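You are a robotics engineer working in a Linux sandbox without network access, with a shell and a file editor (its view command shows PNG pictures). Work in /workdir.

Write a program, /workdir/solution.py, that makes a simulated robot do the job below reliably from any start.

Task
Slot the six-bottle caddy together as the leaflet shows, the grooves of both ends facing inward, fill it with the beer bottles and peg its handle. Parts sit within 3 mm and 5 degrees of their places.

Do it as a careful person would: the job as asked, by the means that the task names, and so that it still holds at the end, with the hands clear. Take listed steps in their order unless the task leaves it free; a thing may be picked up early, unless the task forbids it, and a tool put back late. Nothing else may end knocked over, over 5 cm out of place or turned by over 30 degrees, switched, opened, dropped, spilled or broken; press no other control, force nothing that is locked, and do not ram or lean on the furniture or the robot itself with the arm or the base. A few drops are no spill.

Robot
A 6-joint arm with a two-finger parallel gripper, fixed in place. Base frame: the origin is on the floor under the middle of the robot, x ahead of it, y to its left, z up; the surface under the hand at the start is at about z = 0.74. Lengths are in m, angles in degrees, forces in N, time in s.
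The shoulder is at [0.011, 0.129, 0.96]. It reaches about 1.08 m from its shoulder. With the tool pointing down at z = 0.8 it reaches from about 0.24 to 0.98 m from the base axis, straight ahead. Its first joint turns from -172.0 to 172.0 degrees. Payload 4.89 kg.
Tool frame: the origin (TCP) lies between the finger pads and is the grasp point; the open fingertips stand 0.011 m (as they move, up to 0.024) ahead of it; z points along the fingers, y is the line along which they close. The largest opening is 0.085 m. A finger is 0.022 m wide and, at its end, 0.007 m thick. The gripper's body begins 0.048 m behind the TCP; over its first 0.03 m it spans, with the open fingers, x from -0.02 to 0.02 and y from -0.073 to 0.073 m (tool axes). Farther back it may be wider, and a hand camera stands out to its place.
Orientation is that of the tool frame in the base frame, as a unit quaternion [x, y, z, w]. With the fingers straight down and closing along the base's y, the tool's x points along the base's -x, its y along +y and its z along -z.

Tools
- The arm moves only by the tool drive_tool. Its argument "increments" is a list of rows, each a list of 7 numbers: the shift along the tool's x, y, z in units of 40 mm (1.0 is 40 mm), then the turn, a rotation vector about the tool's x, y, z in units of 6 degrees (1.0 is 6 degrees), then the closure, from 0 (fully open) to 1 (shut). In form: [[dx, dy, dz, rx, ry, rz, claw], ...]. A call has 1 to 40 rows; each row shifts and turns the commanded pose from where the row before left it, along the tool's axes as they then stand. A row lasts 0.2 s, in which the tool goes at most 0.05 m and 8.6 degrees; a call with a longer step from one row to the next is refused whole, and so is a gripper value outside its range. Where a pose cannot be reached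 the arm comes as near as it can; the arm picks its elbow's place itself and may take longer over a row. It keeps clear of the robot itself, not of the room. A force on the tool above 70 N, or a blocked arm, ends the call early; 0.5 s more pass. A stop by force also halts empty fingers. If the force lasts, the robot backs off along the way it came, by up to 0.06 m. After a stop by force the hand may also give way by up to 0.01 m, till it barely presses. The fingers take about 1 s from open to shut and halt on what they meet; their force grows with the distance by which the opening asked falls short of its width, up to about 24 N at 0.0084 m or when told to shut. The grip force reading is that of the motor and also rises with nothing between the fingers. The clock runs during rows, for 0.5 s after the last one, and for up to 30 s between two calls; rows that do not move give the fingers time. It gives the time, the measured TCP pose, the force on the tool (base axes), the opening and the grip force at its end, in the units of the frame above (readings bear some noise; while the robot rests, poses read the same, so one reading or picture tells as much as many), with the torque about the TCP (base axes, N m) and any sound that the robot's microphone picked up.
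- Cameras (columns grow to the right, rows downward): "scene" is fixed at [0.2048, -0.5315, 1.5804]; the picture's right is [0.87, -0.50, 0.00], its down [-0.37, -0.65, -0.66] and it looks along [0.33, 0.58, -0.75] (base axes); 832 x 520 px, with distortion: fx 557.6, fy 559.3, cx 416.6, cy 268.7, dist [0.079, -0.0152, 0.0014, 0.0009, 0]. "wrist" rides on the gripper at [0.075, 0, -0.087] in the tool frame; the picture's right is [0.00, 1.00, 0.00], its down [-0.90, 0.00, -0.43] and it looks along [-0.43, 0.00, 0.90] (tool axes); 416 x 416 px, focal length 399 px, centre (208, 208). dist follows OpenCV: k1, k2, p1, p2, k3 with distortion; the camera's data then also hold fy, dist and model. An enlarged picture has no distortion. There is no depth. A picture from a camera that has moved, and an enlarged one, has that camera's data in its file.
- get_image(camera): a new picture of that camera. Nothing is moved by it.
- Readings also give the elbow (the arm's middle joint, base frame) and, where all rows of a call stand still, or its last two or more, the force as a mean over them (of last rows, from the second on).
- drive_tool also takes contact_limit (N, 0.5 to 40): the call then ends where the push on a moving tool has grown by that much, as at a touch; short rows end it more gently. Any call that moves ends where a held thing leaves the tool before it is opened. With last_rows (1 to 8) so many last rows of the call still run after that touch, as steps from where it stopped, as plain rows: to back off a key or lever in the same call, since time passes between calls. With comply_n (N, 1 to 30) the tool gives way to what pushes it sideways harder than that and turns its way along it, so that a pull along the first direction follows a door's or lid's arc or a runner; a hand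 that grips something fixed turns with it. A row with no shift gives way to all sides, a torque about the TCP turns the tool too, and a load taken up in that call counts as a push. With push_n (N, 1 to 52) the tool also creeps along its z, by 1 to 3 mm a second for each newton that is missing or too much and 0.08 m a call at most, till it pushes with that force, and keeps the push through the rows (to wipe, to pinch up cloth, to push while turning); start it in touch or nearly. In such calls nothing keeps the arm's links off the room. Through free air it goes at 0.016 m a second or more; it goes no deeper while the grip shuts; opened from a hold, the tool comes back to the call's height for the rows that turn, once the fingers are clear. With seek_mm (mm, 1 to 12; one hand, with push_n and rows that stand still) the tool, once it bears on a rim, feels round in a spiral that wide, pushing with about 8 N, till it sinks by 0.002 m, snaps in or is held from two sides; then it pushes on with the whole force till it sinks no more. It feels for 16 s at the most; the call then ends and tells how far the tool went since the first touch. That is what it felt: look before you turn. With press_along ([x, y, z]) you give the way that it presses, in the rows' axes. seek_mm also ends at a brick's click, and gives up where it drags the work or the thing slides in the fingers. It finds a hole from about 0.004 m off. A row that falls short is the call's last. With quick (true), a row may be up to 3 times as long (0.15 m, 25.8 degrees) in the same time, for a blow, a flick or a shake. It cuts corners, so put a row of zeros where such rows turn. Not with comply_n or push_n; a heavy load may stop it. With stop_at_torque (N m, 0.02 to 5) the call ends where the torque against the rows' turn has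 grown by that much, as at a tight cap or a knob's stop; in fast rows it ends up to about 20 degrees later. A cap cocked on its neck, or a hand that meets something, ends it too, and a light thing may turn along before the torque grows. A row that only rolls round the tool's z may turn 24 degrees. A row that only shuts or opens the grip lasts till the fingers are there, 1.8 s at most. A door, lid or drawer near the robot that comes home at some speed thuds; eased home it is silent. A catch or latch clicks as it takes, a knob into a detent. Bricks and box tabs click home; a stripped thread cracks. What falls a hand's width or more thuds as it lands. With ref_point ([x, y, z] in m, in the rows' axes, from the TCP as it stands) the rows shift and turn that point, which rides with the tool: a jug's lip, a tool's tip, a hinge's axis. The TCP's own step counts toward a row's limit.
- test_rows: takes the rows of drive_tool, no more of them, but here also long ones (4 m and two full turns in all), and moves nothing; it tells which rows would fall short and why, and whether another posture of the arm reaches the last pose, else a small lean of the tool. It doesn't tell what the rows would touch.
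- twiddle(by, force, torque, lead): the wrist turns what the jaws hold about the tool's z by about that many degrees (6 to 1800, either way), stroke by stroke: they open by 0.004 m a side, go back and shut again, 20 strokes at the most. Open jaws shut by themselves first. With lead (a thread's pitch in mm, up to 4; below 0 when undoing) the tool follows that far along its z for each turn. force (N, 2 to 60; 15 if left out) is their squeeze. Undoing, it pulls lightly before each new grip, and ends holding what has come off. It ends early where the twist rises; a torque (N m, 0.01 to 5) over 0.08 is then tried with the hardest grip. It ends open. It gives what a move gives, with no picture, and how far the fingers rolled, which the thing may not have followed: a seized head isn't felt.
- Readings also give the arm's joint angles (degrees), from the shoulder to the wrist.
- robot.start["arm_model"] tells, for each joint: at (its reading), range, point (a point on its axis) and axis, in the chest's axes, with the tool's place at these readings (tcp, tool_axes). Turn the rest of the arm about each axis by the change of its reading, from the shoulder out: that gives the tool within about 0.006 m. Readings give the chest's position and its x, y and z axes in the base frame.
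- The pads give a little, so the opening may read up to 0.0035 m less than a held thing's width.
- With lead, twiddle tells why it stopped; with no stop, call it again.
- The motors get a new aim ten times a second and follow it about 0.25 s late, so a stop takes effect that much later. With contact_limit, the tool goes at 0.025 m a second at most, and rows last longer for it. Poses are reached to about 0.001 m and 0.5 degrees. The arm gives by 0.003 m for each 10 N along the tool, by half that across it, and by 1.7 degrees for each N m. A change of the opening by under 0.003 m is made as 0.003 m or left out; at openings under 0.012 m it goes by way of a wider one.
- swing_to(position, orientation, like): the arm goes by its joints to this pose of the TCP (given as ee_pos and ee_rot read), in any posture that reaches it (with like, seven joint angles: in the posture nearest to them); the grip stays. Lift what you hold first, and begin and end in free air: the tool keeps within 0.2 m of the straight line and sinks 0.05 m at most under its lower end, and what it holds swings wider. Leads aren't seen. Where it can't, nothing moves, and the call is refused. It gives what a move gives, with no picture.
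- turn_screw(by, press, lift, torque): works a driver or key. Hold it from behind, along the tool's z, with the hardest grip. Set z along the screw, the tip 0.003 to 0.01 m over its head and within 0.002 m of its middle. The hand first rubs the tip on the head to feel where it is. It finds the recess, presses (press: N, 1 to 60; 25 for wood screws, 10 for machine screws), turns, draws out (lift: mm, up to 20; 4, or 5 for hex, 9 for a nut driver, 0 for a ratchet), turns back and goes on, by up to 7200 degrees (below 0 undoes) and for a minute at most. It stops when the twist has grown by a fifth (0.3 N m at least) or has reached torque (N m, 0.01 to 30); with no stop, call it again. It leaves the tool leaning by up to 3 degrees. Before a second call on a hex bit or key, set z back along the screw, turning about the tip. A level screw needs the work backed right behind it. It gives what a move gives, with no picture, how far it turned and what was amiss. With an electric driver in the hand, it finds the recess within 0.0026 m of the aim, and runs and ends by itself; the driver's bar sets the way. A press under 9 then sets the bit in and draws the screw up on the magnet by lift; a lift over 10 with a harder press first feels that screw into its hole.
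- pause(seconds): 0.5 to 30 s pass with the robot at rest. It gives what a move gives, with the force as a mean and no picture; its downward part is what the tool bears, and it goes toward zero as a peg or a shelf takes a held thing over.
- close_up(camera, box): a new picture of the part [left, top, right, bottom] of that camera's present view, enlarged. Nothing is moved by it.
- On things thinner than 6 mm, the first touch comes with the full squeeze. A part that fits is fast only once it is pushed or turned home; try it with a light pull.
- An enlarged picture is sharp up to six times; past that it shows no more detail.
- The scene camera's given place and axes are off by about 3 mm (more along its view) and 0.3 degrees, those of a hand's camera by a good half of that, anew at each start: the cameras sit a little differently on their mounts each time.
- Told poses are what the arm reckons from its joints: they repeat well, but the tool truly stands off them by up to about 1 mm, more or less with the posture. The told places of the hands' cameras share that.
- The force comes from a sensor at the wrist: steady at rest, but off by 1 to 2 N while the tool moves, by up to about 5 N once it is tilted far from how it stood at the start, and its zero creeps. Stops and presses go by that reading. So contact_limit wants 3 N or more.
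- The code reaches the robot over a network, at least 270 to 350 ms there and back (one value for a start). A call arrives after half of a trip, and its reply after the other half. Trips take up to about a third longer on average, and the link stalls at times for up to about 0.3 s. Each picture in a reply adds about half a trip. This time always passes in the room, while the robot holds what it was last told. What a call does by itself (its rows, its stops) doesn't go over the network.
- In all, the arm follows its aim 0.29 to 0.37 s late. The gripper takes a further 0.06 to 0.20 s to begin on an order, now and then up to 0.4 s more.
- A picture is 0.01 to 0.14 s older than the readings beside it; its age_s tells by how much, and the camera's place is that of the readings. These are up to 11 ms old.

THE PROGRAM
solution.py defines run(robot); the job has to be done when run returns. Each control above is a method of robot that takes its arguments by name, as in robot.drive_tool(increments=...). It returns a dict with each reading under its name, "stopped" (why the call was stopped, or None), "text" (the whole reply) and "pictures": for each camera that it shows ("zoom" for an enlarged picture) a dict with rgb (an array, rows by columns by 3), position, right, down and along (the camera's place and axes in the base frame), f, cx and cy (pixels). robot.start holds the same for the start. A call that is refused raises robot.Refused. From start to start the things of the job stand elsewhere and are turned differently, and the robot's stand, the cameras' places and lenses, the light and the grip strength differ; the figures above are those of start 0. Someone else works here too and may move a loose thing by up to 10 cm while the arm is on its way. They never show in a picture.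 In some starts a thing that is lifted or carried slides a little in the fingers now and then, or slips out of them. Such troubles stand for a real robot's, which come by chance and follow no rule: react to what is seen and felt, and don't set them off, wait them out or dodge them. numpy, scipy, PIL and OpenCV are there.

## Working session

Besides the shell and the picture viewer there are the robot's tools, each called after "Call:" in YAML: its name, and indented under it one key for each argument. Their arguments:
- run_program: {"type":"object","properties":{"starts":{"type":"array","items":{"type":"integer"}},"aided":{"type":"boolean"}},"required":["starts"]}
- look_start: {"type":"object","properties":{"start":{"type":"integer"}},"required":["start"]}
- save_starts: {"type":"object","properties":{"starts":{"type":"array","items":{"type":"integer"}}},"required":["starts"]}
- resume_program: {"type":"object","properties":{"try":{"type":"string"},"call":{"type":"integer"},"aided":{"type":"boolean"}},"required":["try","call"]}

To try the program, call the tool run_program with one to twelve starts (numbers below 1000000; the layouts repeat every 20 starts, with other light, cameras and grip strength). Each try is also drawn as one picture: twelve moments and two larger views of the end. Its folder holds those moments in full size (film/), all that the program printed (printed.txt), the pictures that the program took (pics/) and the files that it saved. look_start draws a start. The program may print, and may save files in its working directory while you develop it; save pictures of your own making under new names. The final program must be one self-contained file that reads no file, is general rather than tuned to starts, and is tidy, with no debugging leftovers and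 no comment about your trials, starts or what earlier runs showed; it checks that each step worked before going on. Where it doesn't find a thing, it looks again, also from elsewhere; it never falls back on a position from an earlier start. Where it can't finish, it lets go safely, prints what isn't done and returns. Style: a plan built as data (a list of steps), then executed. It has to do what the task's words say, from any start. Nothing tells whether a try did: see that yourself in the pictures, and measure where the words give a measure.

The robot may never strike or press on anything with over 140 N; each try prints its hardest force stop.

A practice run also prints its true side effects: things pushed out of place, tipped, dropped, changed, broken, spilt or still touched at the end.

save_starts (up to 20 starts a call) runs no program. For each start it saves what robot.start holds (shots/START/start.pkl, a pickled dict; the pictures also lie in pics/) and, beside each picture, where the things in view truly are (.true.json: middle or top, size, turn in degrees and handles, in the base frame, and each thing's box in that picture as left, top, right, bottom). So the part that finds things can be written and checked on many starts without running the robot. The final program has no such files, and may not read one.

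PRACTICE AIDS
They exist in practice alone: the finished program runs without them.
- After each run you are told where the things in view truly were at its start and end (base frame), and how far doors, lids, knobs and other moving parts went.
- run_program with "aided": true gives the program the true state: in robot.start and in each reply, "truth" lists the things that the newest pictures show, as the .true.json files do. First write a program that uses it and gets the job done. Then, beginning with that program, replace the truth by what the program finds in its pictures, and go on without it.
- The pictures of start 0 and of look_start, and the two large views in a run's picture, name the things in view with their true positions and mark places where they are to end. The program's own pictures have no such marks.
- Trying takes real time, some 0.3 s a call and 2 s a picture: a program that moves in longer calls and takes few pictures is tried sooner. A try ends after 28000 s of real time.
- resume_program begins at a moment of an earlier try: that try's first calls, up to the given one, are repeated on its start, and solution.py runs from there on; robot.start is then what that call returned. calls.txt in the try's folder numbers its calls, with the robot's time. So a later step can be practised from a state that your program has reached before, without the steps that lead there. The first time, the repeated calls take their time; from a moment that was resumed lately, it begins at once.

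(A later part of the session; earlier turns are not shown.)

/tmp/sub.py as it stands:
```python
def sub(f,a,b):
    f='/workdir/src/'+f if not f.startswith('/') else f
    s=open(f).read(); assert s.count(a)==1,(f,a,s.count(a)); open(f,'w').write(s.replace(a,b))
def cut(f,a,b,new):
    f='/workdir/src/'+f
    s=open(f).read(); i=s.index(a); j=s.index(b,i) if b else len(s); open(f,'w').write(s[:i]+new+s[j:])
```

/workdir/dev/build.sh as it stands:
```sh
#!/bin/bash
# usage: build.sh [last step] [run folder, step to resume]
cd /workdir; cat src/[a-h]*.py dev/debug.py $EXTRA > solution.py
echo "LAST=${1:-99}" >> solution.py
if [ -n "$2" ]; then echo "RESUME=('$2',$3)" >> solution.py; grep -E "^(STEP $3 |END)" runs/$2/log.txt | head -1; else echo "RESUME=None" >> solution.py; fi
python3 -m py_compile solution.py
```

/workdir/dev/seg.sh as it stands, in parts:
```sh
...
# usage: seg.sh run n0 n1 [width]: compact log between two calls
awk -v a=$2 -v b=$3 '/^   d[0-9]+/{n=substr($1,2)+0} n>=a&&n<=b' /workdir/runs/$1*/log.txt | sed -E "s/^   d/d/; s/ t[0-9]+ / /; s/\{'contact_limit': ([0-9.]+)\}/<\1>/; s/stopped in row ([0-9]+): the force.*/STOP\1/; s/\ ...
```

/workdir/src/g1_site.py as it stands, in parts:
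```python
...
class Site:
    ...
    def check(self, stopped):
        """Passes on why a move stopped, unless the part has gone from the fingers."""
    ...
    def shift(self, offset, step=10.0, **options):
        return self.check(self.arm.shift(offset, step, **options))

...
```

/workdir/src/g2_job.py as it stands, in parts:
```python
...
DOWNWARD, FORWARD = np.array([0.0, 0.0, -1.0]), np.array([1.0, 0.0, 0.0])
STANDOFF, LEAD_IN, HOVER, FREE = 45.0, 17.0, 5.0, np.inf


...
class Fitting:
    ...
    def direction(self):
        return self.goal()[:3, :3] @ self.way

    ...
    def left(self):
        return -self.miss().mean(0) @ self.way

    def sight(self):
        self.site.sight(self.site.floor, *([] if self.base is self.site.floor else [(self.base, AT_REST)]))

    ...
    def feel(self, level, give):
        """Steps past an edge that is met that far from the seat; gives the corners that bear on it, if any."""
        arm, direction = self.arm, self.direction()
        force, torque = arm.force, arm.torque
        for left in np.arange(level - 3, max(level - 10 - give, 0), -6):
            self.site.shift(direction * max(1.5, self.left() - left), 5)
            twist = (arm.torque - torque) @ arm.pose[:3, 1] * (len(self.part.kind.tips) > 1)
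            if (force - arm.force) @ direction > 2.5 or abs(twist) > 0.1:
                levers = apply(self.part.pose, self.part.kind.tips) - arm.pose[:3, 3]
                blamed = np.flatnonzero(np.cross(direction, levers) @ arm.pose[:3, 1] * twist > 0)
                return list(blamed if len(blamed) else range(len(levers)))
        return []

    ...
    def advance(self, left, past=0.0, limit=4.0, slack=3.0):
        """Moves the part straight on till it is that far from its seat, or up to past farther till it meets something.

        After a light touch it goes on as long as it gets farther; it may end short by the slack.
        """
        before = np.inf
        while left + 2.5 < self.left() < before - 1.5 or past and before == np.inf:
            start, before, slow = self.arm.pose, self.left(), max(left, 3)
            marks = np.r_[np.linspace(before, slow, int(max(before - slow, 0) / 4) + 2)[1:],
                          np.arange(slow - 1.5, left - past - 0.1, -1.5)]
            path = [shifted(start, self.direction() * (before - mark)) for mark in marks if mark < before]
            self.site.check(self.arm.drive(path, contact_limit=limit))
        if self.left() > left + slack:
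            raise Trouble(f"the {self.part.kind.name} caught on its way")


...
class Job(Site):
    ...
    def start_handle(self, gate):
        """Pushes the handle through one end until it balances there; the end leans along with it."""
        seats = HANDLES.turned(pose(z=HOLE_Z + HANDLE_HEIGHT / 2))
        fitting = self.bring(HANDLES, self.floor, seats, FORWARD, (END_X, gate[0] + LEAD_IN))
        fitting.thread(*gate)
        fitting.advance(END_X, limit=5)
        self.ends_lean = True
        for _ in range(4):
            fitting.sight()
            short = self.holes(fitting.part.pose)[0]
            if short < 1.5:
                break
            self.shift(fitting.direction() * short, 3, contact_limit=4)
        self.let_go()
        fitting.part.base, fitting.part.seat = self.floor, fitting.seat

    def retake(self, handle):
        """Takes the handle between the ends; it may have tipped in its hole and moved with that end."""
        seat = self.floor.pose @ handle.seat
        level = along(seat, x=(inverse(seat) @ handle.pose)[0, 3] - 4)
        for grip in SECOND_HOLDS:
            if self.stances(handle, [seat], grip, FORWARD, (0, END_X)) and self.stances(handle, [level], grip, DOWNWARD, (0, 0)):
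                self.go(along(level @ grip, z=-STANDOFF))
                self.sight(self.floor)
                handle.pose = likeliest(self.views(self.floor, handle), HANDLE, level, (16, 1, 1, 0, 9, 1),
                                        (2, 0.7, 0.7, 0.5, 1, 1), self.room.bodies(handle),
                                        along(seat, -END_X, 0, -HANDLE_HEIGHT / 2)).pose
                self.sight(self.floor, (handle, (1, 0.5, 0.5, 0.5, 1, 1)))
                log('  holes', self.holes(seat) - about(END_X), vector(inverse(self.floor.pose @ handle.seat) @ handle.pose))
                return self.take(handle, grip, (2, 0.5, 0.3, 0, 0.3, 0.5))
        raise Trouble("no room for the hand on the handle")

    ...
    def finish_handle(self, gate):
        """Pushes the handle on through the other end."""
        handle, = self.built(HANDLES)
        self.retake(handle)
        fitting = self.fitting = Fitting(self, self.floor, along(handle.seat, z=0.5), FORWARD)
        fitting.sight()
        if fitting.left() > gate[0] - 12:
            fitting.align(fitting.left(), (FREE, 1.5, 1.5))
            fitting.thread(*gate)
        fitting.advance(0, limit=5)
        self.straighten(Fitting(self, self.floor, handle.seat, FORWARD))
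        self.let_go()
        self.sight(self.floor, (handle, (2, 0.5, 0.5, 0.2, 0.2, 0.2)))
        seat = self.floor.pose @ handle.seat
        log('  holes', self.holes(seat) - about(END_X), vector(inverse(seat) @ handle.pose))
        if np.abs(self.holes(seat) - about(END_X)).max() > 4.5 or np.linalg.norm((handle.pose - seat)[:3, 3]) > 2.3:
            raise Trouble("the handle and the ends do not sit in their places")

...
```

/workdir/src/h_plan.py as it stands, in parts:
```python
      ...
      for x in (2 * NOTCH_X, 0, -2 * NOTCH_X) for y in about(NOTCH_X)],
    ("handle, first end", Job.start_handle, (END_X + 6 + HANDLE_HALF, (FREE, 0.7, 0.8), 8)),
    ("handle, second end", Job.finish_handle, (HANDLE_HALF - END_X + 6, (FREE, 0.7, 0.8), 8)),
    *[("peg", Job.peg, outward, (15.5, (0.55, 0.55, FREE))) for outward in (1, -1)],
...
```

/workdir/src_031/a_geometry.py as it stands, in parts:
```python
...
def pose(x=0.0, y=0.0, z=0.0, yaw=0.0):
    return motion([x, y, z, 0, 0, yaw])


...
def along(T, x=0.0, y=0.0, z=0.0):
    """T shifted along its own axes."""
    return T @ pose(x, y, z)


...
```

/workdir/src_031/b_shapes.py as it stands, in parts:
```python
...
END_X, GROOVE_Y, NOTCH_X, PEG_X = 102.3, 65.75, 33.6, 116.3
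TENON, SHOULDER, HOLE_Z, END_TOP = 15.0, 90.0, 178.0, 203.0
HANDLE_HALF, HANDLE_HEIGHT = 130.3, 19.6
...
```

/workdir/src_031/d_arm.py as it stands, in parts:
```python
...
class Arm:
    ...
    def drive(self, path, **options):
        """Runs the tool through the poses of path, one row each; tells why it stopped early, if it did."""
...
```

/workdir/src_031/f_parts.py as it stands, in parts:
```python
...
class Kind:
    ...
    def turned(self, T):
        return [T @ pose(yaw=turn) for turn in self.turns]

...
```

```bash
cd /workdir; rm -rf src_034; cp -r src src_034; python3 - <<'E'
exec(open('/tmp/sub.py').read())
sub('g2_job.py','''        for left in np.arange(level - 3, max(level - 10 - give, 0), -6):
            self.site.shift(direction * max(1.5, self.left() - left), 5)
''','''        marks = np.arange(level - 3, max(level - 10 - give, 0), -1.5 if give else -6)
        for step in -np.diff([self.left(), *marks]):
            self.site.shift(direction * step, 5)
''')
sub('g2_job.py','''        After a light touch it goes on as long as it gets farther; it may end short by the slack.
        """
        before = np.inf
''','''        After a touch it goes on as long as it gets farther with a light push; it may end short by the slack.
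        """
        before, force = np.inf, self.arm.force
''')
sub('g2_job.py','''            self.site.check(self.arm.drive(path, contact_limit=limit))
''','''            self.site.check(self.arm.drive(path, contact_limit=limit))
            if (force - self.arm.force) @ self.direction() > limit:
                break
''')
sub('g2_job.py','''(16, 1, 1, 0, 9, 1),
                                        (2, 0.7, 0.7, 0.5, 1, 1)''','''(16, 1, 0, 0, 9, 1),
                                        (2, 0.7, 0.2, 0.5, 1, 1)''')
sub('g2_job.py','''self.sight(self.floor, (handle, (1, 0.5, 0.5, 0.5, 1, 1)))''','''self.sight(self.floor, (handle, (1, 0.5, 0.15, 0.5, 1, 1)))''')
sub('g2_job.py','''(2, 0.5, 0.3, 0, 0.3, 0.5))''','''(2, 0.5, 0.1, 0, 0.2, 0.5))''')
sub('g2_job.py','''along(handle.seat, z=0.5)''','''along(handle.seat, z=1.1)''')
sub('h_plan.py','''(HANDLE_HALF - END_X + 6, (FREE, 0.7, 0.8), 8)''','''(HANDLE_HALF - END_X + 6, (FREE, 0.7, 0.8), 9)''')
sub('h_plan.py','''(END_X + 6 + HANDLE_HALF, (FREE, 0.7, 0.8), 8)''','''(END_X + 6 + HANDLE_HALF, (FREE, 0.7, 0.8), 9)''')
E
for r in 80 83 84 85 86 87 88 89 90 91; do awk '/^STEP 18/{p=1} /^STEP 19/{p=0} p' runs/034_start$r/log.txt | grep -E "<|contact_limit|feel" | tail -6 | sed -E "s/^   d/d/; s/ t[0-9]+ / /; s/\{'contact_limit': ([0-9.]+)\}/<\1>/; s/stopped in row ([0-9]+): the force.*/STOP\1/; s/\[ +/[/g; s/ +\]/]/g; s/ +/ /g; s/ M \[[^]]*\]//" | grep -v "<6>" | cut -c1-90; done
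```

```text
 feel [] level 238.6 left 223.4 miss [-223.4 -0.34 1.23] felt [0. 0. 0. 0. 0. 0.]
d569 r31 [488.2 13.3 951.6] F [-1. -1.1 2.2] w14.7 <5> STOP28
d570 r6 [507.5 23.2 951.8] F [-2.6 -1.5 2.8] w14.7 <5> STOP6
d573 r5 [515.4 27.6 952.3] F [-1. -1.1 2.7] w14.7 <4> STOP5
d576 r1 [516.7 28.3 952.] F [-2.9 -1.8 5.2] w14.7 <4> 
d579 r1 [518.4 29. 952.2] F [-3.3 -1.7 5.4] w14.7 <4> 
 feel [] level 238.6 left 223.8 miss [-223.83 0.4 1.07] felt [0. 0. 0. 0. 0. 0.]
d591 r31 [528.8 35.7 954.8] F [-0.6 -0.6 -0.2] w14.8 <5> 
d594 r3 [533.9 37.3 955.] F [-0.9 -2. 0.7] w14.8 <4> 
d597 r1 [535.8 37.8 955.] F [-0.5 -1.5 -0.2] w14.8 <4> 
 feel [] level 238.6 left 223.9 miss [-223.9 0.1 0.75] felt [0. 0. 0. 0. 0. 0.]
d637 r31 [741.9 271.6 952.] F [-0.9 -0.5 3.2] w14.8 <5> 
d640 r2 [742.4 266.8 952.2] F [-0.5 -0.9 3.3] w14.8 <4> 
 feel [] level 238.6 left 223.6 miss [-223.59 -0. 0.29] felt [0. 0. 0. 0. 0. 0.]
d593 r31 [597.3 96.5 951.3] F [-0.6 -1.9 3.] w14.8 <5> STOP27
d594 r7 [623. 96.8 951.7] F [-3. -1.9 4.1] w14.8 <5> 
d597 r4 [632.5 97.2 951.7] F [-2.3 -0.5 4.7] w14.8 <4> 
 feel [] level 238.6 left 223.7 miss [-223.66 -0.13 0.85] felt [0. 0. 0. 0. 0. 0.]
d571 r31 [604.7 -64.5 951.8] F [-1.1 0.1 0.6] w14.8 <5> STOP18
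d572 r16 [605.6 -31.5 952.] F [-0.3 0. 2.4] w14.8 <5> STOP11
d573 r7 [606.2 -16.6 952.3] F [-0.8 -0.5 3.] w14.8 <5> STOP6
d574 r4 [606.6 -5.2 952.4] F [0.1 -3.1 6.2] w14.8 <5> 
d577 r5 [607.1 8. 952.9] F [-0.7 -2.6 5.4] w14.8 <4> 
 feel [] level 238.6 left 223.1 miss [-223.09 0.12 0.43] felt [0. 0. 0. 0. 0. 0.]
d564 r31 [621.4 46.7 952.6] F [0. 0.9 -0.6] w14.8 <5> 
d567 r3 [622.5 53.3 952.5] F [0.5 0.2 -0.2] w14.8 <4> 
 feel [] level 238.6 left 223.3 miss [-223.29 -0.03 0.52] felt [0. 0. 0. 0. 0. 0.]
d568 r31 [574.9 35.2 953.8] F [-0.4 1. -1.1] w14.7 <5> 
 feel [] level 238.6 left 223.6 miss [-223.56 -0.09 0.47] felt [0. 0. 0. 0. 0. 0.]
d623 r31 [732.5 26.5 951.5] F [1.4 -0.2 3.] w14.9 <5> STOP27
d624 r7 [733.3 51.9 951.8] F [2.2 -2.4 6.3] w14.9 <5> 
d627 r5 [733.4 65.6 951.9] F [2.1 -1.5 6.7] w14.9 <4> 
 feel [] level 238.6 left 223.3 miss [-223.29 0.37 0.02] felt [0. 0. 0. 0. 0. 0.]
d604 r31 [733.3 -3.3 951.9] F [-2.1 -0.1 -0.2] w14.8 <5> STOP31
d605 r1 [734.4 -1.1 952.1] F [-2.7 -1.3 1.9] w14.8 <5> 
d608 r4 [735.4 9.1 951.9] F [-3.1 -1.6 2.1] w14.8 <4> 
 feel [] level 238.6 left 223.6 miss [-223.65 -0.03 0.64] felt [0. 0. 0. 0. 0. 0.]
d606 r31 [772.3 171.6 953.2] F [0.6 0. 0.8] w14.8 <5> STOP31
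d607 r1 [771.9 169.5 953.2] F [0. 1.2 2.4] w14.8 <5> 
d610 r4 [771.1 159.1 953.3] F [1.7 1.4 2.5] w14.8 <4> 
```

```bash
cd /workdir; python3 - <<'E'
exec(open('/tmp/sub.py').read())
sub('g2_job.py','''STANDOFF, LEAD_IN, HOVER, FREE = 45.0, 17.0, 5.0, np.inf''','''STANDOFF, LEAD_IN, HOVER, FREE = 45.0, 17.0, 5.0, np.inf
AFLOAT = pose(z=1.1)  # lifts the handle from the bottom of the holes to their middle''')
sub('g2_job.py','''HANDLES.turned(pose(z=HOLE_Z + HANDLE_HEIGHT / 2))''','''HANDLES.turned(pose(z=HOLE_Z + HANDLE_HEIGHT / 2) @ AFLOAT)''')
sub('g2_job.py','''fitting.part.base, fitting.part.seat = self.floor, fitting.seat''','''fitting.part.base, fitting.part.seat = self.floor, fitting.seat @ inverse(AFLOAT)''')
sub('g2_job.py','''along(handle.seat, z=1.1)''','''handle.seat @ AFLOAT''')
E
dev/build.sh; rm -rf runs/031_start6[0-7] runs/031_start7* runs/031_start4*; df -h . | tail -1
```

```text
/dev/vda        252G  8.2G   74G  10% /
```

Call:
run_program:
  starts: [92,93,94,95,96,97,98,99,102,104,106,108]
  aided: true

```text
start 92: the program ran to its end; ended at 1374 s after 744 calls; force stops 0; side effects: none; picture: runs/035_start92/film.png
truly, at the start (base frame, m): caddy floor middle [0.7, 0.037, 0.749], turned -80.0 degrees; caddy end middle [0.732, 0.458, 0.854], turned -90.0 degrees; handle peg middle [0.628, -0.194, 0.766], turned 92.0 degrees; caddy end middle [0.744, -0.394, 0.854], turned 92.0 degrees; handle peg middle [0.728, -0.191, 0.766], turned 92.0 degrees; maple slat middle [0.714, 0.374, 0.765], turned 0.0 degrees; maple slat middle [0.714, 0.272, 0.765], turned 0.0 degrees; red slat middle [0.714, 0.408, 0.765], turned 0.0 degrees; red slat middle [0.714, 0.306, 0.765], turned 0.0 degrees; maple slat middle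 [0.714, 0.238, 0.765], turned 0.0 degrees; maple slat middle [0.714, 0.34, 0.765], turned 0.0 degrees; long divider middle [0.535, 0.34, 0.784], turned -90.0 degrees; short divider middle [0.579, 0.413, 0.781], turned -90.0 degrees; short divider middle [0.579, 0.267, 0.781], turned -90.0 degrees; small beer bottle middle [0.58, -0.255, 0.837], turned -148.0 degrees; small beer bottle middle [0.68, -0.252, 0.837], turned -123.0 degrees
truly, at the end (base frame, m): caddy floor middle [0.7, 0.037, 0.749], turned -80.0 degrees; caddy end middle [0.718, -0.064, 0.852], turned 100.0 degrees; handle peg middle [0.681, 0.151, 0.952], turned 115.0 degrees; caddy end middle [0.683, 0.138, 0.852], turned -80.0 degrees; handle peg middle [0.72, -0.079, 0.952], turned 145.0 degrees; maple slat middle [0.635, 0.026, 0.772], turned -80.0 degrees; maple slat middle [0.635, 0.027, 0.828], turned -80.0 degrees; red slat middle [0.635, 0.027, 0.8], turned -80.0 degrees; red slat middle [0.765, 0.05, 0.8], turned -80.0 degrees; maple slat middle [0.765, 0.05, 0.828], turned -80.0 degrees; long divider middle [0.701, 0.037, 0.785], turned 100.0 degrees; short divider middle [0.695, 0.071, 0.788], turned -170.0 degrees; short divider middle [0.707, 0.004, 0.788], turned -170.0 degrees; small beer bottle middle [0.721, 0.109, 0.841], turned 160.0 degrees; small beer bottle middle [0.733, 0.043, 0.841], turned -115.0 degrees; small beer bottle middle [0.745, -0.023, 0.841], turned -150.0 degrees
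done

start 93: the program ran to its end; ended at 1400 s after 734 calls; force stops 0; side effects: none; picture: runs/035_start93/film.png
truly, at the start (base frame, m): caddy floor middle [0.591, 0.142, 0.749], turned -4.0 degrees; caddy end middle [0.657, 0.549, 0.854], turned -100.0 degrees; handle peg middle [0.37, -0.1, 0.746], turned -97.0 degrees; caddy end middle [0.632, -0.286, 0.854], turned 90.0 degrees; handle peg middle [0.622, -0.082, 0.766], turned 90.0 degrees; maple slat middle [0.625, 0.469, 0.765], turned -10.0 degrees; maple slat middle [0.608, 0.368, 0.765], turned -10.0 degrees; red slat middle [0.631, 0.502, 0.765], turned -10.0 degrees; red slat middle [0.614, 0.402, 0.765], turned -10.0 degrees; maple slat middle [0.602, 0.335, 0.765], turned -10.0 degrees; maple slat middle [0.62, 0.435, 0.765], turned -10.0 degrees; long divider middle [0.443, 0.465, 0.784], turned -100.0 degrees; short divider middle [0.499, 0.53, 0.781], turned -100.0 degrees; short divider middle [0.474, 0.386, 0.781], turned -100.0 degrees; small beer bottle middle [0.472, -0.142, 0.837], turned -150.0 degrees; small beer bottle middle [0.572, -0.142, 0.837], turned -125.0 degrees
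truly, at the end (base frame, m): caddy floor middle [0.591, 0.142, 0.749], turned -4.0 degrees; caddy end middle [0.693, 0.135, 0.852], turned 176.0 degrees; handle peg middle [0.475, 0.151, 0.952], turned 4.0 degrees; caddy end middle [0.489, 0.15, 0.852], turned -4.0 degrees; handle peg middle [0.707, 0.133, 0.952], turned -139.0 degrees; maple slat middle [0.586, 0.077, 0.772], turned -4.0 degrees; maple slat middle [0.587, 0.077, 0.828], turned -4.0 degrees; red slat middle [0.587, 0.077, 0.8], turned -4.0 degrees; red slat middle [0.597, 0.208, 0.8], turned -4.0 degrees; maple slat middle [0.597, 0.208, 0.828], turned -4.0 degrees; maple slat middle [0.596, 0.208, 0.772], turned -4.0 degrees; long divider middle [0.591, 0.142, 0.785], turned 175.0 degrees; short divider middle [0.557, 0.145, 0.788], turned 86.0 degrees; short divider middle [0.625, 0.14, 0.788], turned -94.0 degrees; small beer bottle middle [0.526, 0.18, 0.841], turned -124.0 degrees; small beer bottle middle [0.593, 0.176, 0.841], turned -99.0 degrees
21 671 the peg is not where it was
21 689 no way to bring the peg to its place
done

start 94: the program ran to its end; ended at 1586 s after 673 calls; force stops 0; side effects: none; picture: runs/035_start94/film.png
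truly, at the start (base frame, m): caddy floor middle [0.701, 0.119, 0.749], turned -89.0 degrees; caddy end middle [0.711, 0.556, 0.854], turned -92.0 degrees; handle peg middle [0.585, -0.098, 0.766], turned 92.0 degrees; caddy end middle [0.701, -0.298, 0.854], turned 92.0 degrees; handle peg middle [0.685, -0.095, 0.766], turned 92.0 degrees; maple slat middle [0.691, 0.472, 0.765], turned -2.0 degrees; maple slat middle [0.688, 0.37, 0.765], turned -2.0 degrees; red slat middle [0.692, 0.506, 0.765], turned -2.0 degrees; red slat middle [0.689, 0.404, 0.765], turned -2.0 degrees; maple slat middle [0.687, 0.336, 0.765], turned -2.0 degrees; maple slat middle [0.69, 0.438, 0.765], turned -2.0 degrees; long divider middle [0.511, 0.443, 0.784], turned -92.0 degrees; short divider middle [0.557, 0.515, 0.781], turned -92.0 degrees; short divider middle [0.553, 0.369, 0.781], turned -92.0 degrees; small beer bottle middle [0.537, -0.16, 0.837], turned -148.0 degrees; small beer bottle middle [0.637, -0.156, 0.837], turned -123.0 degrees
truly, at the end (base frame, m): caddy floor middle [0.701, 0.119, 0.749], turned -88.0 degrees; caddy end middle [0.698, 0.221, 0.852], turned -88.0 degrees; handle peg middle [0.585, -0.098, 0.766], turned 92.0 degrees; caddy end middle [0.704, 0.017, 0.852], turned 92.0 degrees; handle peg middle [0.685, -0.095, 0.766], turned 92.0 degrees; maple slat middle [0.767, 0.12, 0.772], turned -88.0 degrees; maple slat middle [0.767, 0.121, 0.828], turned -88.0 degrees; red slat middle [0.767, 0.12, 0.8], turned -88.0 degrees; red slat middle [0.635, 0.117, 0.8], turned -89.0 degrees; maple slat middle [0.635, 0.117, 0.828], turned -88.0 degrees; maple slat middle [0.636, 0.118, 0.772], turned -88.0 degrees; long divider middle [0.701, 0.118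, 0.785], turned 92.0 degrees; short divider middle [0.702, 0.085, 0.788], turned -178.0 degrees; short divider middle [0.528, 0.369, 0.764], turned -92.0 degrees; small beer bottle middle [0.537, -0.16, 0.837], turned -148.0 degrees; small beer bottle middle [0.637, -0.156, 0.837], turned -123.0 degrees
7 227 the maple slat slipped out of the fingers
7 243 the fingers missed the maple slat
11 414 the short divider slipped out of the fingers
11 541 the fingers missed the short divider
11 632 the fingers missed the short divider
11 648 the fingers met something at the short divider
11 663 no way to bring the short divider to its place
11 666 no way to bring the short divider to its place
gave up 11 no way to bring the short divider to its place

start 95: the program ran to its end; ended at 1313 s after 707 calls; force stops 0; side effects: none; picture: runs/035_start95/film.png
truly, at the start (base frame, m): caddy floor middle [0.773, 0.065, 0.749], turned 174.0 degrees; caddy end middle [0.806, 0.494, 0.854], turned -104.0 degrees; handle peg middle [0.644, -0.144, 0.766], turned 90.0 degrees; caddy end middle [0.755, -0.348, 0.854], turned 90.0 degrees; handle peg middle [0.744, -0.144, 0.766], turned 90.0 degrees; maple slat middle [0.769, 0.417, 0.765], turned -14.0 degrees; maple slat middle [0.744, 0.318, 0.765], turned -14.0 degrees; red slat middle [0.777, 0.45, 0.765], turned -14.0 degrees; red slat middle [0.752, 0.351, 0.765], turned -14.0 degrees; maple slat middle [0.736, 0.285, 0.765], turned -14.0 degrees; maple slat middle [0.76, 0.384, 0.765], turned -14.0 degrees; long divider middle [0.587, 0.427, 0.784], turned -104.0 degrees; short divider middle [0.647, 0.487, 0.781], turned -104.0 degrees; short divider middle [0.612, 0.345, 0.781], turned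 -104.0 degrees; small beer bottle middle [0.595, -0.204, 0.837], turned -150.0 degrees; small beer bottle middle [0.695, -0.204, 0.837], turned -125.0 degrees
truly, at the end (base frame, m): caddy floor middle [0.773, 0.065, 0.749], turned 174.0 degrees; caddy end middle [0.671, 0.075, 0.852], turned -6.0 degrees; handle peg middle [0.657, 0.076, 0.952], turned 114.0 degrees; caddy end middle [0.875, 0.054, 0.852], turned 174.0 degrees; handle peg middle [0.89, 0.053, 0.952], turned 10.0 degrees; maple slat middle [0.767, -0.001, 0.772], turned -6.0 degrees; maple slat middle [0.768, -0.001, 0.828], turned -6.0 degrees; red slat middle [0.768, -0.001, 0.8], turned -6.0 degrees; red slat middle [0.781, 0.13, 0.8], turned -6.0 degrees; maple slat middle [0.781, 0.13, 0.828], turned -6.0 degrees; maple slat middle [0.78, 0.13, 0.772], turned -6.0 degrees; long divider middle [0.774, 0.065, 0.788], turned 174.0 degrees; short divider middle [0.74, 0.068, 0.789], turned 84.0 degrees; short divider middle [0.807, 0.062, 0.791], turned 84.0 degrees; small beer bottle middle [0.71, 0.104, 0.841], turned -125.0 degrees; small beer bottle middle [0.777, 0.098, 0.841], turned -101.0 degrees
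done

start 96: the program ran to its end; ended at 1285 s after 696 calls; force stops 0; side effects: none; picture: runs/035_start96/film.png
truly, at the start (base frame, m): caddy floor middle [0.71, 0.184, 0.749], turned -93.0 degrees; caddy end middle [0.736, 0.605, 0.854], turned -96.0 degrees; handle peg middle [0.607, -0.042, 0.766], turned 91.0 degrees; caddy end middle [0.722, -0.244, 0.854], turned 91.0 degrees; handle peg middle [0.707, -0.04, 0.766], turned 91.0 degrees; maple slat middle [0.709, 0.523, 0.765], turned -6.0 degrees; maple slat middle [0.699, 0.421, 0.765], turned -6.0 degrees; red slat middle [0.713, 0.557, 0.765], turned -6.0 degrees; red slat middle [0.702, 0.455, 0.765], turned -6.0 degrees; maple slat middle [0.695, 0.388, 0.765], turned -6.0 degrees; maple slat middle [0.706, 0.489, 0.765], turned -6.0 degrees; long divider middle [0.528, 0.508, 0.784], turned -96.0 degrees; short divider middle [0.579, 0.576, 0.781], turned -96.0 degrees; short divider middle [0.564, 0.431, 0.781], turned -96.0 degrees; small beer bottle middle [0.559, -0.104, 0.837], turned -149.0 degrees; small beer bottle middle [0.658, -0.101, 0.837], turned -124.0 degrees
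truly, at the end (base frame, m): caddy floor middle [0.713, 0.184, 0.749], turned -93.0 degrees; caddy end middle [0.706, 0.082, 0.852], turned 87.0 degrees; handle peg middle [0.705, 0.067, 0.952], turned 132.0 degrees; caddy end middle [0.719, 0.286, 0.852], turned -93.0 degrees; handle peg middle [0.719, 0.3, 0.952], turned 102.0 degrees; maple slat middle [0.778, 0.181, 0.828], turned 86.0 degrees; red slat middle [0.779, 0.181, 0.8], turned 86.0 degrees; red slat middle [0.647, 0.189, 0.8], turned 86.0 degrees; maple slat middle [0.647, 0.189, 0.828], turned 86.0 degrees; maple slat middle [0.647, 0.188, 0.772], turned 86.0 degrees; long divider middle [0.713, 0.184, 0.785], turned -93.0 degrees; short divider middle [0.71, 0.15, 0.788], turned -4.0 degrees; short divider middle [0.714, 0.218, 0.788], turned 176.0 degrees; small beer bottle middle [0.675, 0.119, 0.841], turned 176.0 degrees; small beer bottle middle [0.679, 0.185, 0.841], turned -98.0 degrees; small beer bottle middle [0.683, 0.252, 0.841], turned -13.0 degrees
done

start 97: the program ran to its end; ended at 960 s after 320 calls; force stops 0; side effects: none; picture: runs/035_start97/film.png
truly, at the start (base frame, m): caddy floor middle [0.644, 0.192, 0.749], turned -86.0 degrees; caddy end middle [0.666, 0.614, 0.854], turned -88.0 degrees; handle peg middle [0.74, -0.15, 0.762], turned 88.0 degrees; caddy end middle [0.632, -0.236, 0.854], turned 90.0 degrees; handle peg middle [0.622, -0.032, 0.766], turned 90.0 degrees; maple slat middle [0.651, 0.529, 0.765], turned 2.0 degrees; maple slat middle [0.654, 0.427, 0.765], turned 2.0 degrees; red slat middle [0.65, 0.563, 0.765], turned 2.0 degrees; red slat middle [0.653, 0.461, 0.765], turned 2.0 degrees; maple slat middle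 [0.655, 0.393, 0.765], turned 2.0 degrees; maple slat middle [0.652, 0.495, 0.765], turned 2.0 degrees; long divider middle [0.473, 0.489, 0.784], turned -88.0 degrees; short divider middle [0.515, 0.564, 0.781], turned -88.0 degrees; short divider middle [0.52, 0.418, 0.781], turned -88.0 degrees; small beer bottle middle [0.472, -0.092, 0.837], turned -150.0 degrees; small beer bottle middle [0.572, -0.092, 0.837], turned -125.0 degrees
truly, at the end (base frame, m): caddy floor middle [0.644, 0.192, 0.749], turned -86.0 degrees; caddy end middle [0.637, 0.294, 0.852], turned -86.0 degrees; handle peg middle [0.74, -0.15, 0.762], turned 88.0 degrees; caddy end middle [0.632, -0.236, 0.854], turned 90.0 degrees; handle peg middle [0.622, -0.032, 0.766], turned 90.0 degrees; maple slat middle [0.651, 0.529, 0.765], turned 2.0 degrees; maple slat middle [0.654, 0.427, 0.765], turned 2.0 degrees; red slat middle [0.65, 0.563, 0.765], turned 2.0 degrees; red slat middle [0.653, 0.461, 0.765], turned 2.0 degrees; maple slat middle [0.655, 0.393, 0.765], turned 2.0 degrees; maple slat middle [0.652, 0.495, 0.765], turned 2.0 degrees; long divider middle [0.473, 0.489, 0.784], turned -88.0 degrees; short divider middle [0.515, 0.564, 0.781], turned -88.0 degrees; short divider middle [0.52, 0.418, 0.781], turned -88.0 degrees; small beer bottle middle [0.472, -0.092, 0.837], turned -150.0 degrees; small beer bottle middle [0.572, -0.092, 0.837], turned -125.0 degrees
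2 62 the end is not where it was
2 133 the end was not found again
2 140 the end is not where it was
2 219 the end was not found again
2 226 the end is not where it was
2 309 the end was not found again
gave up 2 the end is not where it was

start 98: the program ran to its end; ended at 1660 s after 894 calls; force stops 0; side effects: none; picture: runs/035_start98/film.png
truly, at the start (base frame, m): caddy floor middle [0.7, 0.078, 0.749], turned -173.0 degrees; caddy end middle [0.751, 0.509, 0.854], turned -91.0 degrees; handle peg middle [0.598, -0.154, 0.766], turned 97.0 degrees; caddy end middle [0.733, -0.342, 0.854], turned 97.0 degrees; handle peg middle [0.697, -0.141, 0.766], turned 97.0 degrees; maple slat middle [0.731, 0.426, 0.765], turned -1.0 degrees; maple slat middle [0.729, 0.324, 0.765], turned -1.0 degrees; red slat middle [0.732, 0.46, 0.765], turned -1.0 degrees; red slat middle [0.73, 0.358, 0.765], turned -1.0 degrees; maple slat middle [0.728, 0.29, 0.765], turned -1.0 degrees; maple slat middle [0.731, 0.392, 0.765], turned -1.0 degrees; long divider middle [0.552, 0.396, 0.784], turned -91.0 degrees; short divider middle [0.597, 0.468, 0.781], turned -91.0 degrees; short divider middle [0.594, 0.322, 0.781], turned -91.0 degrees; small beer bottle middle [0.556, -0.22, 0.837], turned -143.0 degrees; small beer bottle middle [0.655, -0.207, 0.837], turned -118.0 degrees
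truly, at the end (base frame, m): caddy floor middle [0.7, 0.077, 0.749], turned -173.0 degrees; caddy end middle [0.802, 0.089, 0.852], turned -173.0 degrees; handle peg middle [0.598, -0.154, 0.766], turned 97.0 degrees; caddy end middle [0.597, 0.065, 0.852], turned 7.0 degrees; handle peg middle [0.697, -0.141, 0.766], turned 97.0 degrees; maple slat middle [0.708, 0.012, 0.772], turned 7.0 degrees; maple slat middle [0.706, 0.011, 0.828], turned 7.0 degrees; red slat middle [0.707, 0.011, 0.8], turned 7.0 degrees; maple slat middle [0.69, 0.142, 0.828], turned 7.0 degrees; long divider middle [0.7, 0.077, 0.785], turned -173.0 degrees; short divider middle [0.667, 0.072, 0.788], turned 97.0 degrees; short divider middle [0.734, 0.081, 0.788], turned 97.0 degrees; small beer bottle middle [0.629, 0.102, 0.841], turned -83.0 degrees; small beer bottle middle [0.696, 0.11, 0.841], turned -88.0 degrees; small beer bottle middle [0.763, 0.119, 0.841], turned -63.0 degrees; small beer bottle middle [0.637, 0.035, 0.841], turned -38.0 degrees
19 665 the handle and the ends do not sit in their places
19 702 the handle and the ends do not sit in their places
19 740 the handle and the ends do not sit in their places
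19 777 the handle and the ends do not sit in their places
19 815 the handle and the ends do not sit in their places
19 854 the handle and the ends do not sit in their places
gave up 19 the handle and the ends do not sit in their places

start 99: the program ran to its end; ended at 1432 s after 757 calls; force stops 0; side effects: none; picture: runs/035_start99/film.png
truly, at the start (base frame, m): caddy floor middle [0.661, 0.138, 0.749], turned -92.0 degrees; caddy end middle [0.679, 0.558, 0.854], turned -90.0 degrees; handle peg middle [0.545, -0.108, 0.766], turned 98.0 degrees; caddy end middle [0.683, -0.295, 0.854], turned 98.0 degrees; handle peg middle [0.644, -0.094, 0.766], turned 98.0 degrees; maple slat middle [0.66, 0.474, 0.765], turned 0.0 degrees; maple slat middle [0.66, 0.372, 0.765], turned 0.0 degrees; red slat middle [0.66, 0.508, 0.765], turned 0.0 degrees; red slat middle [0.66, 0.406, 0.765], turned 0.0 degrees; maple slat middle [0.66, 0.338, 0.765], turned 0.0 degrees; maple slat middle [0.66, 0.44, 0.765], turned 0.0 degrees; long divider middle [0.481, 0.441, 0.784], turned -90.0 degrees; short divider middle [0.525, 0.514, 0.781], turned -90.0 degrees; short divider middle [0.525, 0.368, 0.781], turned -90.0 degrees; small beer bottle middle [0.504, -0.175, 0.837], turned -142.0 degrees; small beer bottle middle [0.603, -0.161, 0.837], turned -117.0 degrees
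truly, at the end (base frame, m): caddy floor middle [0.661, 0.138, 0.749], turned -92.0 degrees; caddy end middle [0.665, 0.241, 0.852], turned -92.0 degrees; handle peg middle [0.655, 0.019, 0.952], turned 134.0 degrees; caddy end middle [0.657, 0.036, 0.852], turned 88.0 degrees; handle peg middle [0.665, 0.253, 0.952], turned 79.0 degrees; maple slat middle [0.727, 0.137, 0.828], turned 88.0 degrees; red slat middle [0.727, 0.137, 0.8], turned 88.0 degrees; red slat middle [0.595, 0.142, 0.8], turned 88.0 degrees; maple slat middle [0.595, 0.142, 0.828], turned 88.0 degrees; maple slat middle [0.595, 0.141, 0.772], turned 88.0 degrees; long divider middle [0.661, 0.139, 0.785], turned -92.0 degrees; short divider middle [0.659, 0.105, 0.788], turned 178.0 degrees; short divider middle [0.662, 0.172, 0.788], turned 178.0 degrees; small beer bottle middle [0.625, 0.072, 0.841], turned -152.0 degrees; small beer bottle middle [0.628, 0.14, 0.841], turned -97.0 degrees; small beer bottle middle [0.63, 0.206, 0.841], turned -12.0 degrees
6 179 the red slat slipped out of the fingers
done

start 102: the program ran to its end; ended at 1390 s after 749 calls; force stops 0; side effects: none; picture: runs/035_start102/film.png
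truly, at the start (base frame, m): caddy floor middle [0.706, 0.08, 0.749], turned -87.0 degrees; caddy end middle [0.688, 0.504, 0.854], turned -96.0 degrees; handle peg middle [0.551, -0.148, 0.766], turned 92.0 degrees; caddy end middle [0.668, -0.348, 0.854], turned 92.0 degrees; handle peg middle [0.651, -0.145, 0.766], turned 92.0 degrees; maple slat middle [0.661, 0.423, 0.765], turned -6.0 degrees; maple slat middle [0.65, 0.322, 0.765], turned -6.0 degrees; red slat middle [0.665, 0.457, 0.765], turned -6.0 degrees; red slat middle [0.653, 0.355, 0.765], turned -6.0 degrees; maple slat middle [0.646, 0.288, 0.765], turned -6.0 degrees; maple slat middle [0.657, 0.389, 0.765], turned -6.0 degrees; long divider middle [0.479, 0.409, 0.784], turned -96.0 degrees; short divider middle [0.531, 0.477, 0.781], turned -96.0 degrees; short divider middle [0.515, 0.332, 0.781], turned -96.0 degrees; small beer bottle middle [0.503, -0.21, 0.837], turned -148.0 degrees; small beer bottle middle [0.603, -0.206, 0.837], turned -123.0 degrees
truly, at the end (base frame, m): caddy floor middle [0.706, 0.08, 0.749], turned -87.0 degrees; caddy end middle [0.702, 0.183, 0.852], turned -87.0 degrees; handle peg middle [0.711, -0.038, 0.952], turned 138.0 degrees; caddy end middle [0.711, -0.022, 0.852], turned 93.0 degrees; handle peg middle [0.701, 0.196, 0.952], turned 110.0 degrees; maple slat middle [0.772, 0.083, 0.828], turned -87.0 degrees; red slat middle [0.64, 0.077, 0.8], turned -87.0 degrees; maple slat middle [0.641, 0.077, 0.828], turned -87.0 degrees; maple slat middle [0.64, 0.076, 0.772], turned -87.0 degrees; long divider middle [0.706, 0.08, 0.785], turned 93.0 degrees; short divider middle [0.708, 0.047, 0.788], turned -177.0 degrees; short divider middle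 [0.705, 0.114, 0.788], turned -177.0 degrees; small beer bottle middle [0.676, 0.011, 0.841], turned -175.0 degrees; small beer bottle middle [0.673, 0.079, 0.841], turned -92.0 degrees; small beer bottle middle [0.67, 0.145, 0.841], turned -6.0 degrees; small beer bottle middle [0.743, 0.014, 0.841], turned 48.0 degrees
done

start 104: the program ran to its end; ended at 1584 s after 799 calls; force stops 0; side effects: none; picture: runs/035_start104/film.png
truly, at the start (base frame, m): caddy floor middle [0.748, 0.14, 0.749], turned -88.0 degrees; caddy end middle [0.773, 0.559, 0.854], turned -91.0 degrees; handle peg middle [0.61, -0.356, 0.746], turned 178.0 degrees; caddy end middle [0.776, -0.299, 0.854], turned 87.0 degrees; handle peg middle [0.776, -0.095, 0.766], turned 87.0 degrees; maple slat middle [0.754, 0.476, 0.765], turned -1.0 degrees; maple slat middle [0.752, 0.374, 0.765], turned -1.0 degrees; red slat middle [0.754, 0.51, 0.765], turned -1.0 degrees; red slat middle [0.753, 0.408, 0.765], turned -1.0 degrees; maple slat middle [0.752, 0.34, 0.765], turned -1.0 degrees; maple slat middle [0.753, 0.442, 0.765], turned -1.0 degrees; long divider middle [0.574, 0.444, 0.784], turned -91.0 degrees; short divider middle [0.619, 0.516, 0.781], turned -91.0 degrees; short divider middle [0.617, 0.37, 0.781], turned -91.0 degrees; small beer bottle middle [0.623, -0.147, 0.837], turned -153.0 degrees; small beer bottle middle [0.723, -0.152, 0.837], turned -128.0 degrees
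truly, at the end (base frame, m): caddy floor middle [0.749, 0.139, 0.749], turned -88.0 degrees; caddy end middle [0.753, 0.037, 0.852], turned 92.0 degrees; handle peg middle [0.754, 0.021, 0.952], turned 79.0 degrees; caddy end middle [0.745, 0.242, 0.852], turned -88.0 degrees; handle peg middle [0.744, 0.255, 0.952], turned 106.0 degrees; maple slat middle [0.815, 0.141, 0.828], turned -88.0 degrees; red slat middle [0.683, 0.136, 0.8], turned -88.0 degrees; maple slat middle [0.683, 0.136, 0.828], turned -88.0 degrees; maple slat middle [0.683, 0.137, 0.772], turned -88.0 degrees; long divider middle [0.749, 0.14, 0.785], turned 92.0 degrees; short divider middle [0.751, 0.107, 0.788], turned -177.0 degrees; short divider middle [0.749, 0.174, 0.788], turned -178.0 degrees; small beer bottle middle [0.719, 0.072, 0.841], turned -178.0 degrees; small beer bottle middle [0.716, 0.138, 0.841], turned -93.0 degrees; small beer bottle middle [0.714, 0.205, 0.841], turned -8.0 degrees; small beer bottle middle [0.785, 0.073, 0.841], turned 16.0 degrees
19 678 the handle and the ends do not sit in their places
21 748 the peg is not where it was
done

start 106: the program ran to its end; ended at 1275 s after 660 calls; force stops 0; side effects: none; picture: runs/035_start106/film.png
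truly, at the start (base frame, m): caddy floor middle [0.612, 0.13, 0.749], turned -93.0 degrees; caddy end middle [0.661, 0.552, 0.854], turned -94.0 degrees; handle peg middle [0.522, -0.082, 0.766], turned 90.0 degrees; caddy end middle [0.632, -0.286, 0.854], turned 90.0 degrees; handle peg middle [0.474, -0.314, 0.762], turned -68.0 degrees; maple slat middle [0.638, 0.47, 0.765], turned -4.0 degrees; maple slat middle [0.631, 0.368, 0.765], turned -4.0 degrees; red slat middle [0.64, 0.503, 0.765], turned -4.0 degrees; red slat middle [0.633, 0.402, 0.765], turned -4.0 degrees; maple slat middle [0.629, 0.334, 0.765], turned -4.0 degrees; maple slat middle [0.636, 0.436, 0.765], turned -4.0 degrees; long divider middle [0.457, 0.447, 0.784], turned -94.0 degrees; short divider middle [0.505, 0.517, 0.781], turned -94.0 degrees; short divider middle [0.496, 0.371, 0.781], turned -94.0 degrees; small beer bottle middle [0.472, -0.142, 0.837], turned -150.0 degrees; small beer bottle middle [0.572, -0.142, 0.837], turned -125.0 degrees
truly, at the end (base frame, m): caddy floor middle [0.612, 0.131, 0.749], turned -92.0 degrees; caddy end middle [0.617, 0.233, 0.852], turned -92.0 degrees; handle peg middle [0.522, -0.082, 0.766], turned 90.0 degrees; caddy end middle [0.608, 0.028, 0.852], turned 88.0 degrees; handle peg middle [0.474, -0.314, 0.762], turned -68.0 degrees; maple slat middle [0.678, 0.128, 0.828], turned 88.0 degrees; red slat middle [0.547, 0.133, 0.8], turned 88.0 degrees; maple slat middle [0.546, 0.133, 0.828], turned 88.0 degrees; maple slat middle [0.546, 0.134, 0.772], turned 88.0 degrees; long divider middle [0.612, 0.131, 0.785], turned -92.0 degrees; short divider middle [0.611, 0.097, 0.788], turned 178.0 degrees; short divider middle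 [0.614, 0.165, 0.788], turned 177.0 degrees; small beer bottle middle [0.472, -0.142, 0.837], turned -150.0 degrees; small beer bottle middle [0.572, -0.142, 0.837], turned -125.0 degrees; small beer bottle middle [0.582, 0.2, 0.841], turned -13.0 degrees; small beer bottle middle [0.472, -0.218, 0.837], turned -75.0 degrees
14 487 the bottle caught on its way
14 514 the bottle caught on its way
14 540 the bottle caught on its way
14 567 the bottle caught on its way
14 596 the bottle caught on its way
14 625 the bottle caught on its way
gave up 14 the bottle caught on its way

start 108: the program ran to its end; ended at 1331 s after 689 calls; force stops 0; side effects: none; picture: runs/035_start108/film.png
truly, at the start (base frame, m): caddy floor middle [0.705, 0.06, 0.749], turned -169.0 degrees; caddy end middle [0.742, 0.513, 0.854], turned -88.0 degrees; handle peg middle [0.637, -0.141, 0.766], turned 90.0 degrees; caddy end middle [0.745, -0.346, 0.854], turned 90.0 degrees; handle peg middle [0.737, -0.142, 0.766], turned 90.0 degrees; maple slat middle [0.727, 0.429, 0.765], turned 2.0 degrees; maple slat middle [0.731, 0.327, 0.765], turned 2.0 degrees; red slat middle [0.726, 0.463, 0.765], turned 2.0 degrees; red slat middle [0.73, 0.361, 0.765], turned 2.0 degrees; maple slat middle [0.732, 0.293, 0.765], turned 2.0 degrees; maple slat middle [0.728, 0.395, 0.765], turned 2.0 degrees; long divider middle [0.549, 0.388, 0.784], turned -88.0 degrees; short divider middle [0.59, 0.462, 0.781], turned -88.0 degrees; short divider middle [0.596, 0.317, 0.781], turned -88.0 degrees; small beer bottle middle [0.587, -0.201, 0.837], turned -150.0 degrees; small beer bottle middle [0.687, -0.202, 0.837], turned -125.0 degrees
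truly, at the end (base frame, m): caddy floor middle [0.705, 0.06, 0.749], turned -169.0 degrees; caddy end middle [0.806, 0.079, 0.852], turned -169.0 degrees; handle peg middle [0.59, 0.039, 0.952], turned 106.0 degrees; caddy end middle [0.604, 0.042, 0.852], turned 11.0 degrees; handle peg middle [0.819, 0.082, 0.952], turned 26.0 degrees; maple slat middle [0.717, -0.004, 0.772], turned 11.0 degrees; maple slat middle [0.717, -0.004, 0.828], turned 11.0 degrees; red slat middle [0.717, -0.004, 0.8], turned 11.0 degrees; red slat middle [0.693, 0.126, 0.8], turned 11.0 degrees; maple slat middle [0.693, 0.126, 0.828], turned 11.0 degrees; maple slat middle [0.693, 0.125, 0.772], turned 11.0 degrees; long divider middle [0.705, 0.06, 0.785], turned -169.0 degrees; short divider middle [0.671, 0.055, 0.788], turned -79.0 degrees; short divider middle [0.737, 0.067, 0.788], turned 100.0 degrees; small beer bottle middle [0.632, 0.08, 0.841], turned -109.0 degrees; small beer bottle middle [0.698, 0.094, 0.841], turned -84.0 degrees
done
```

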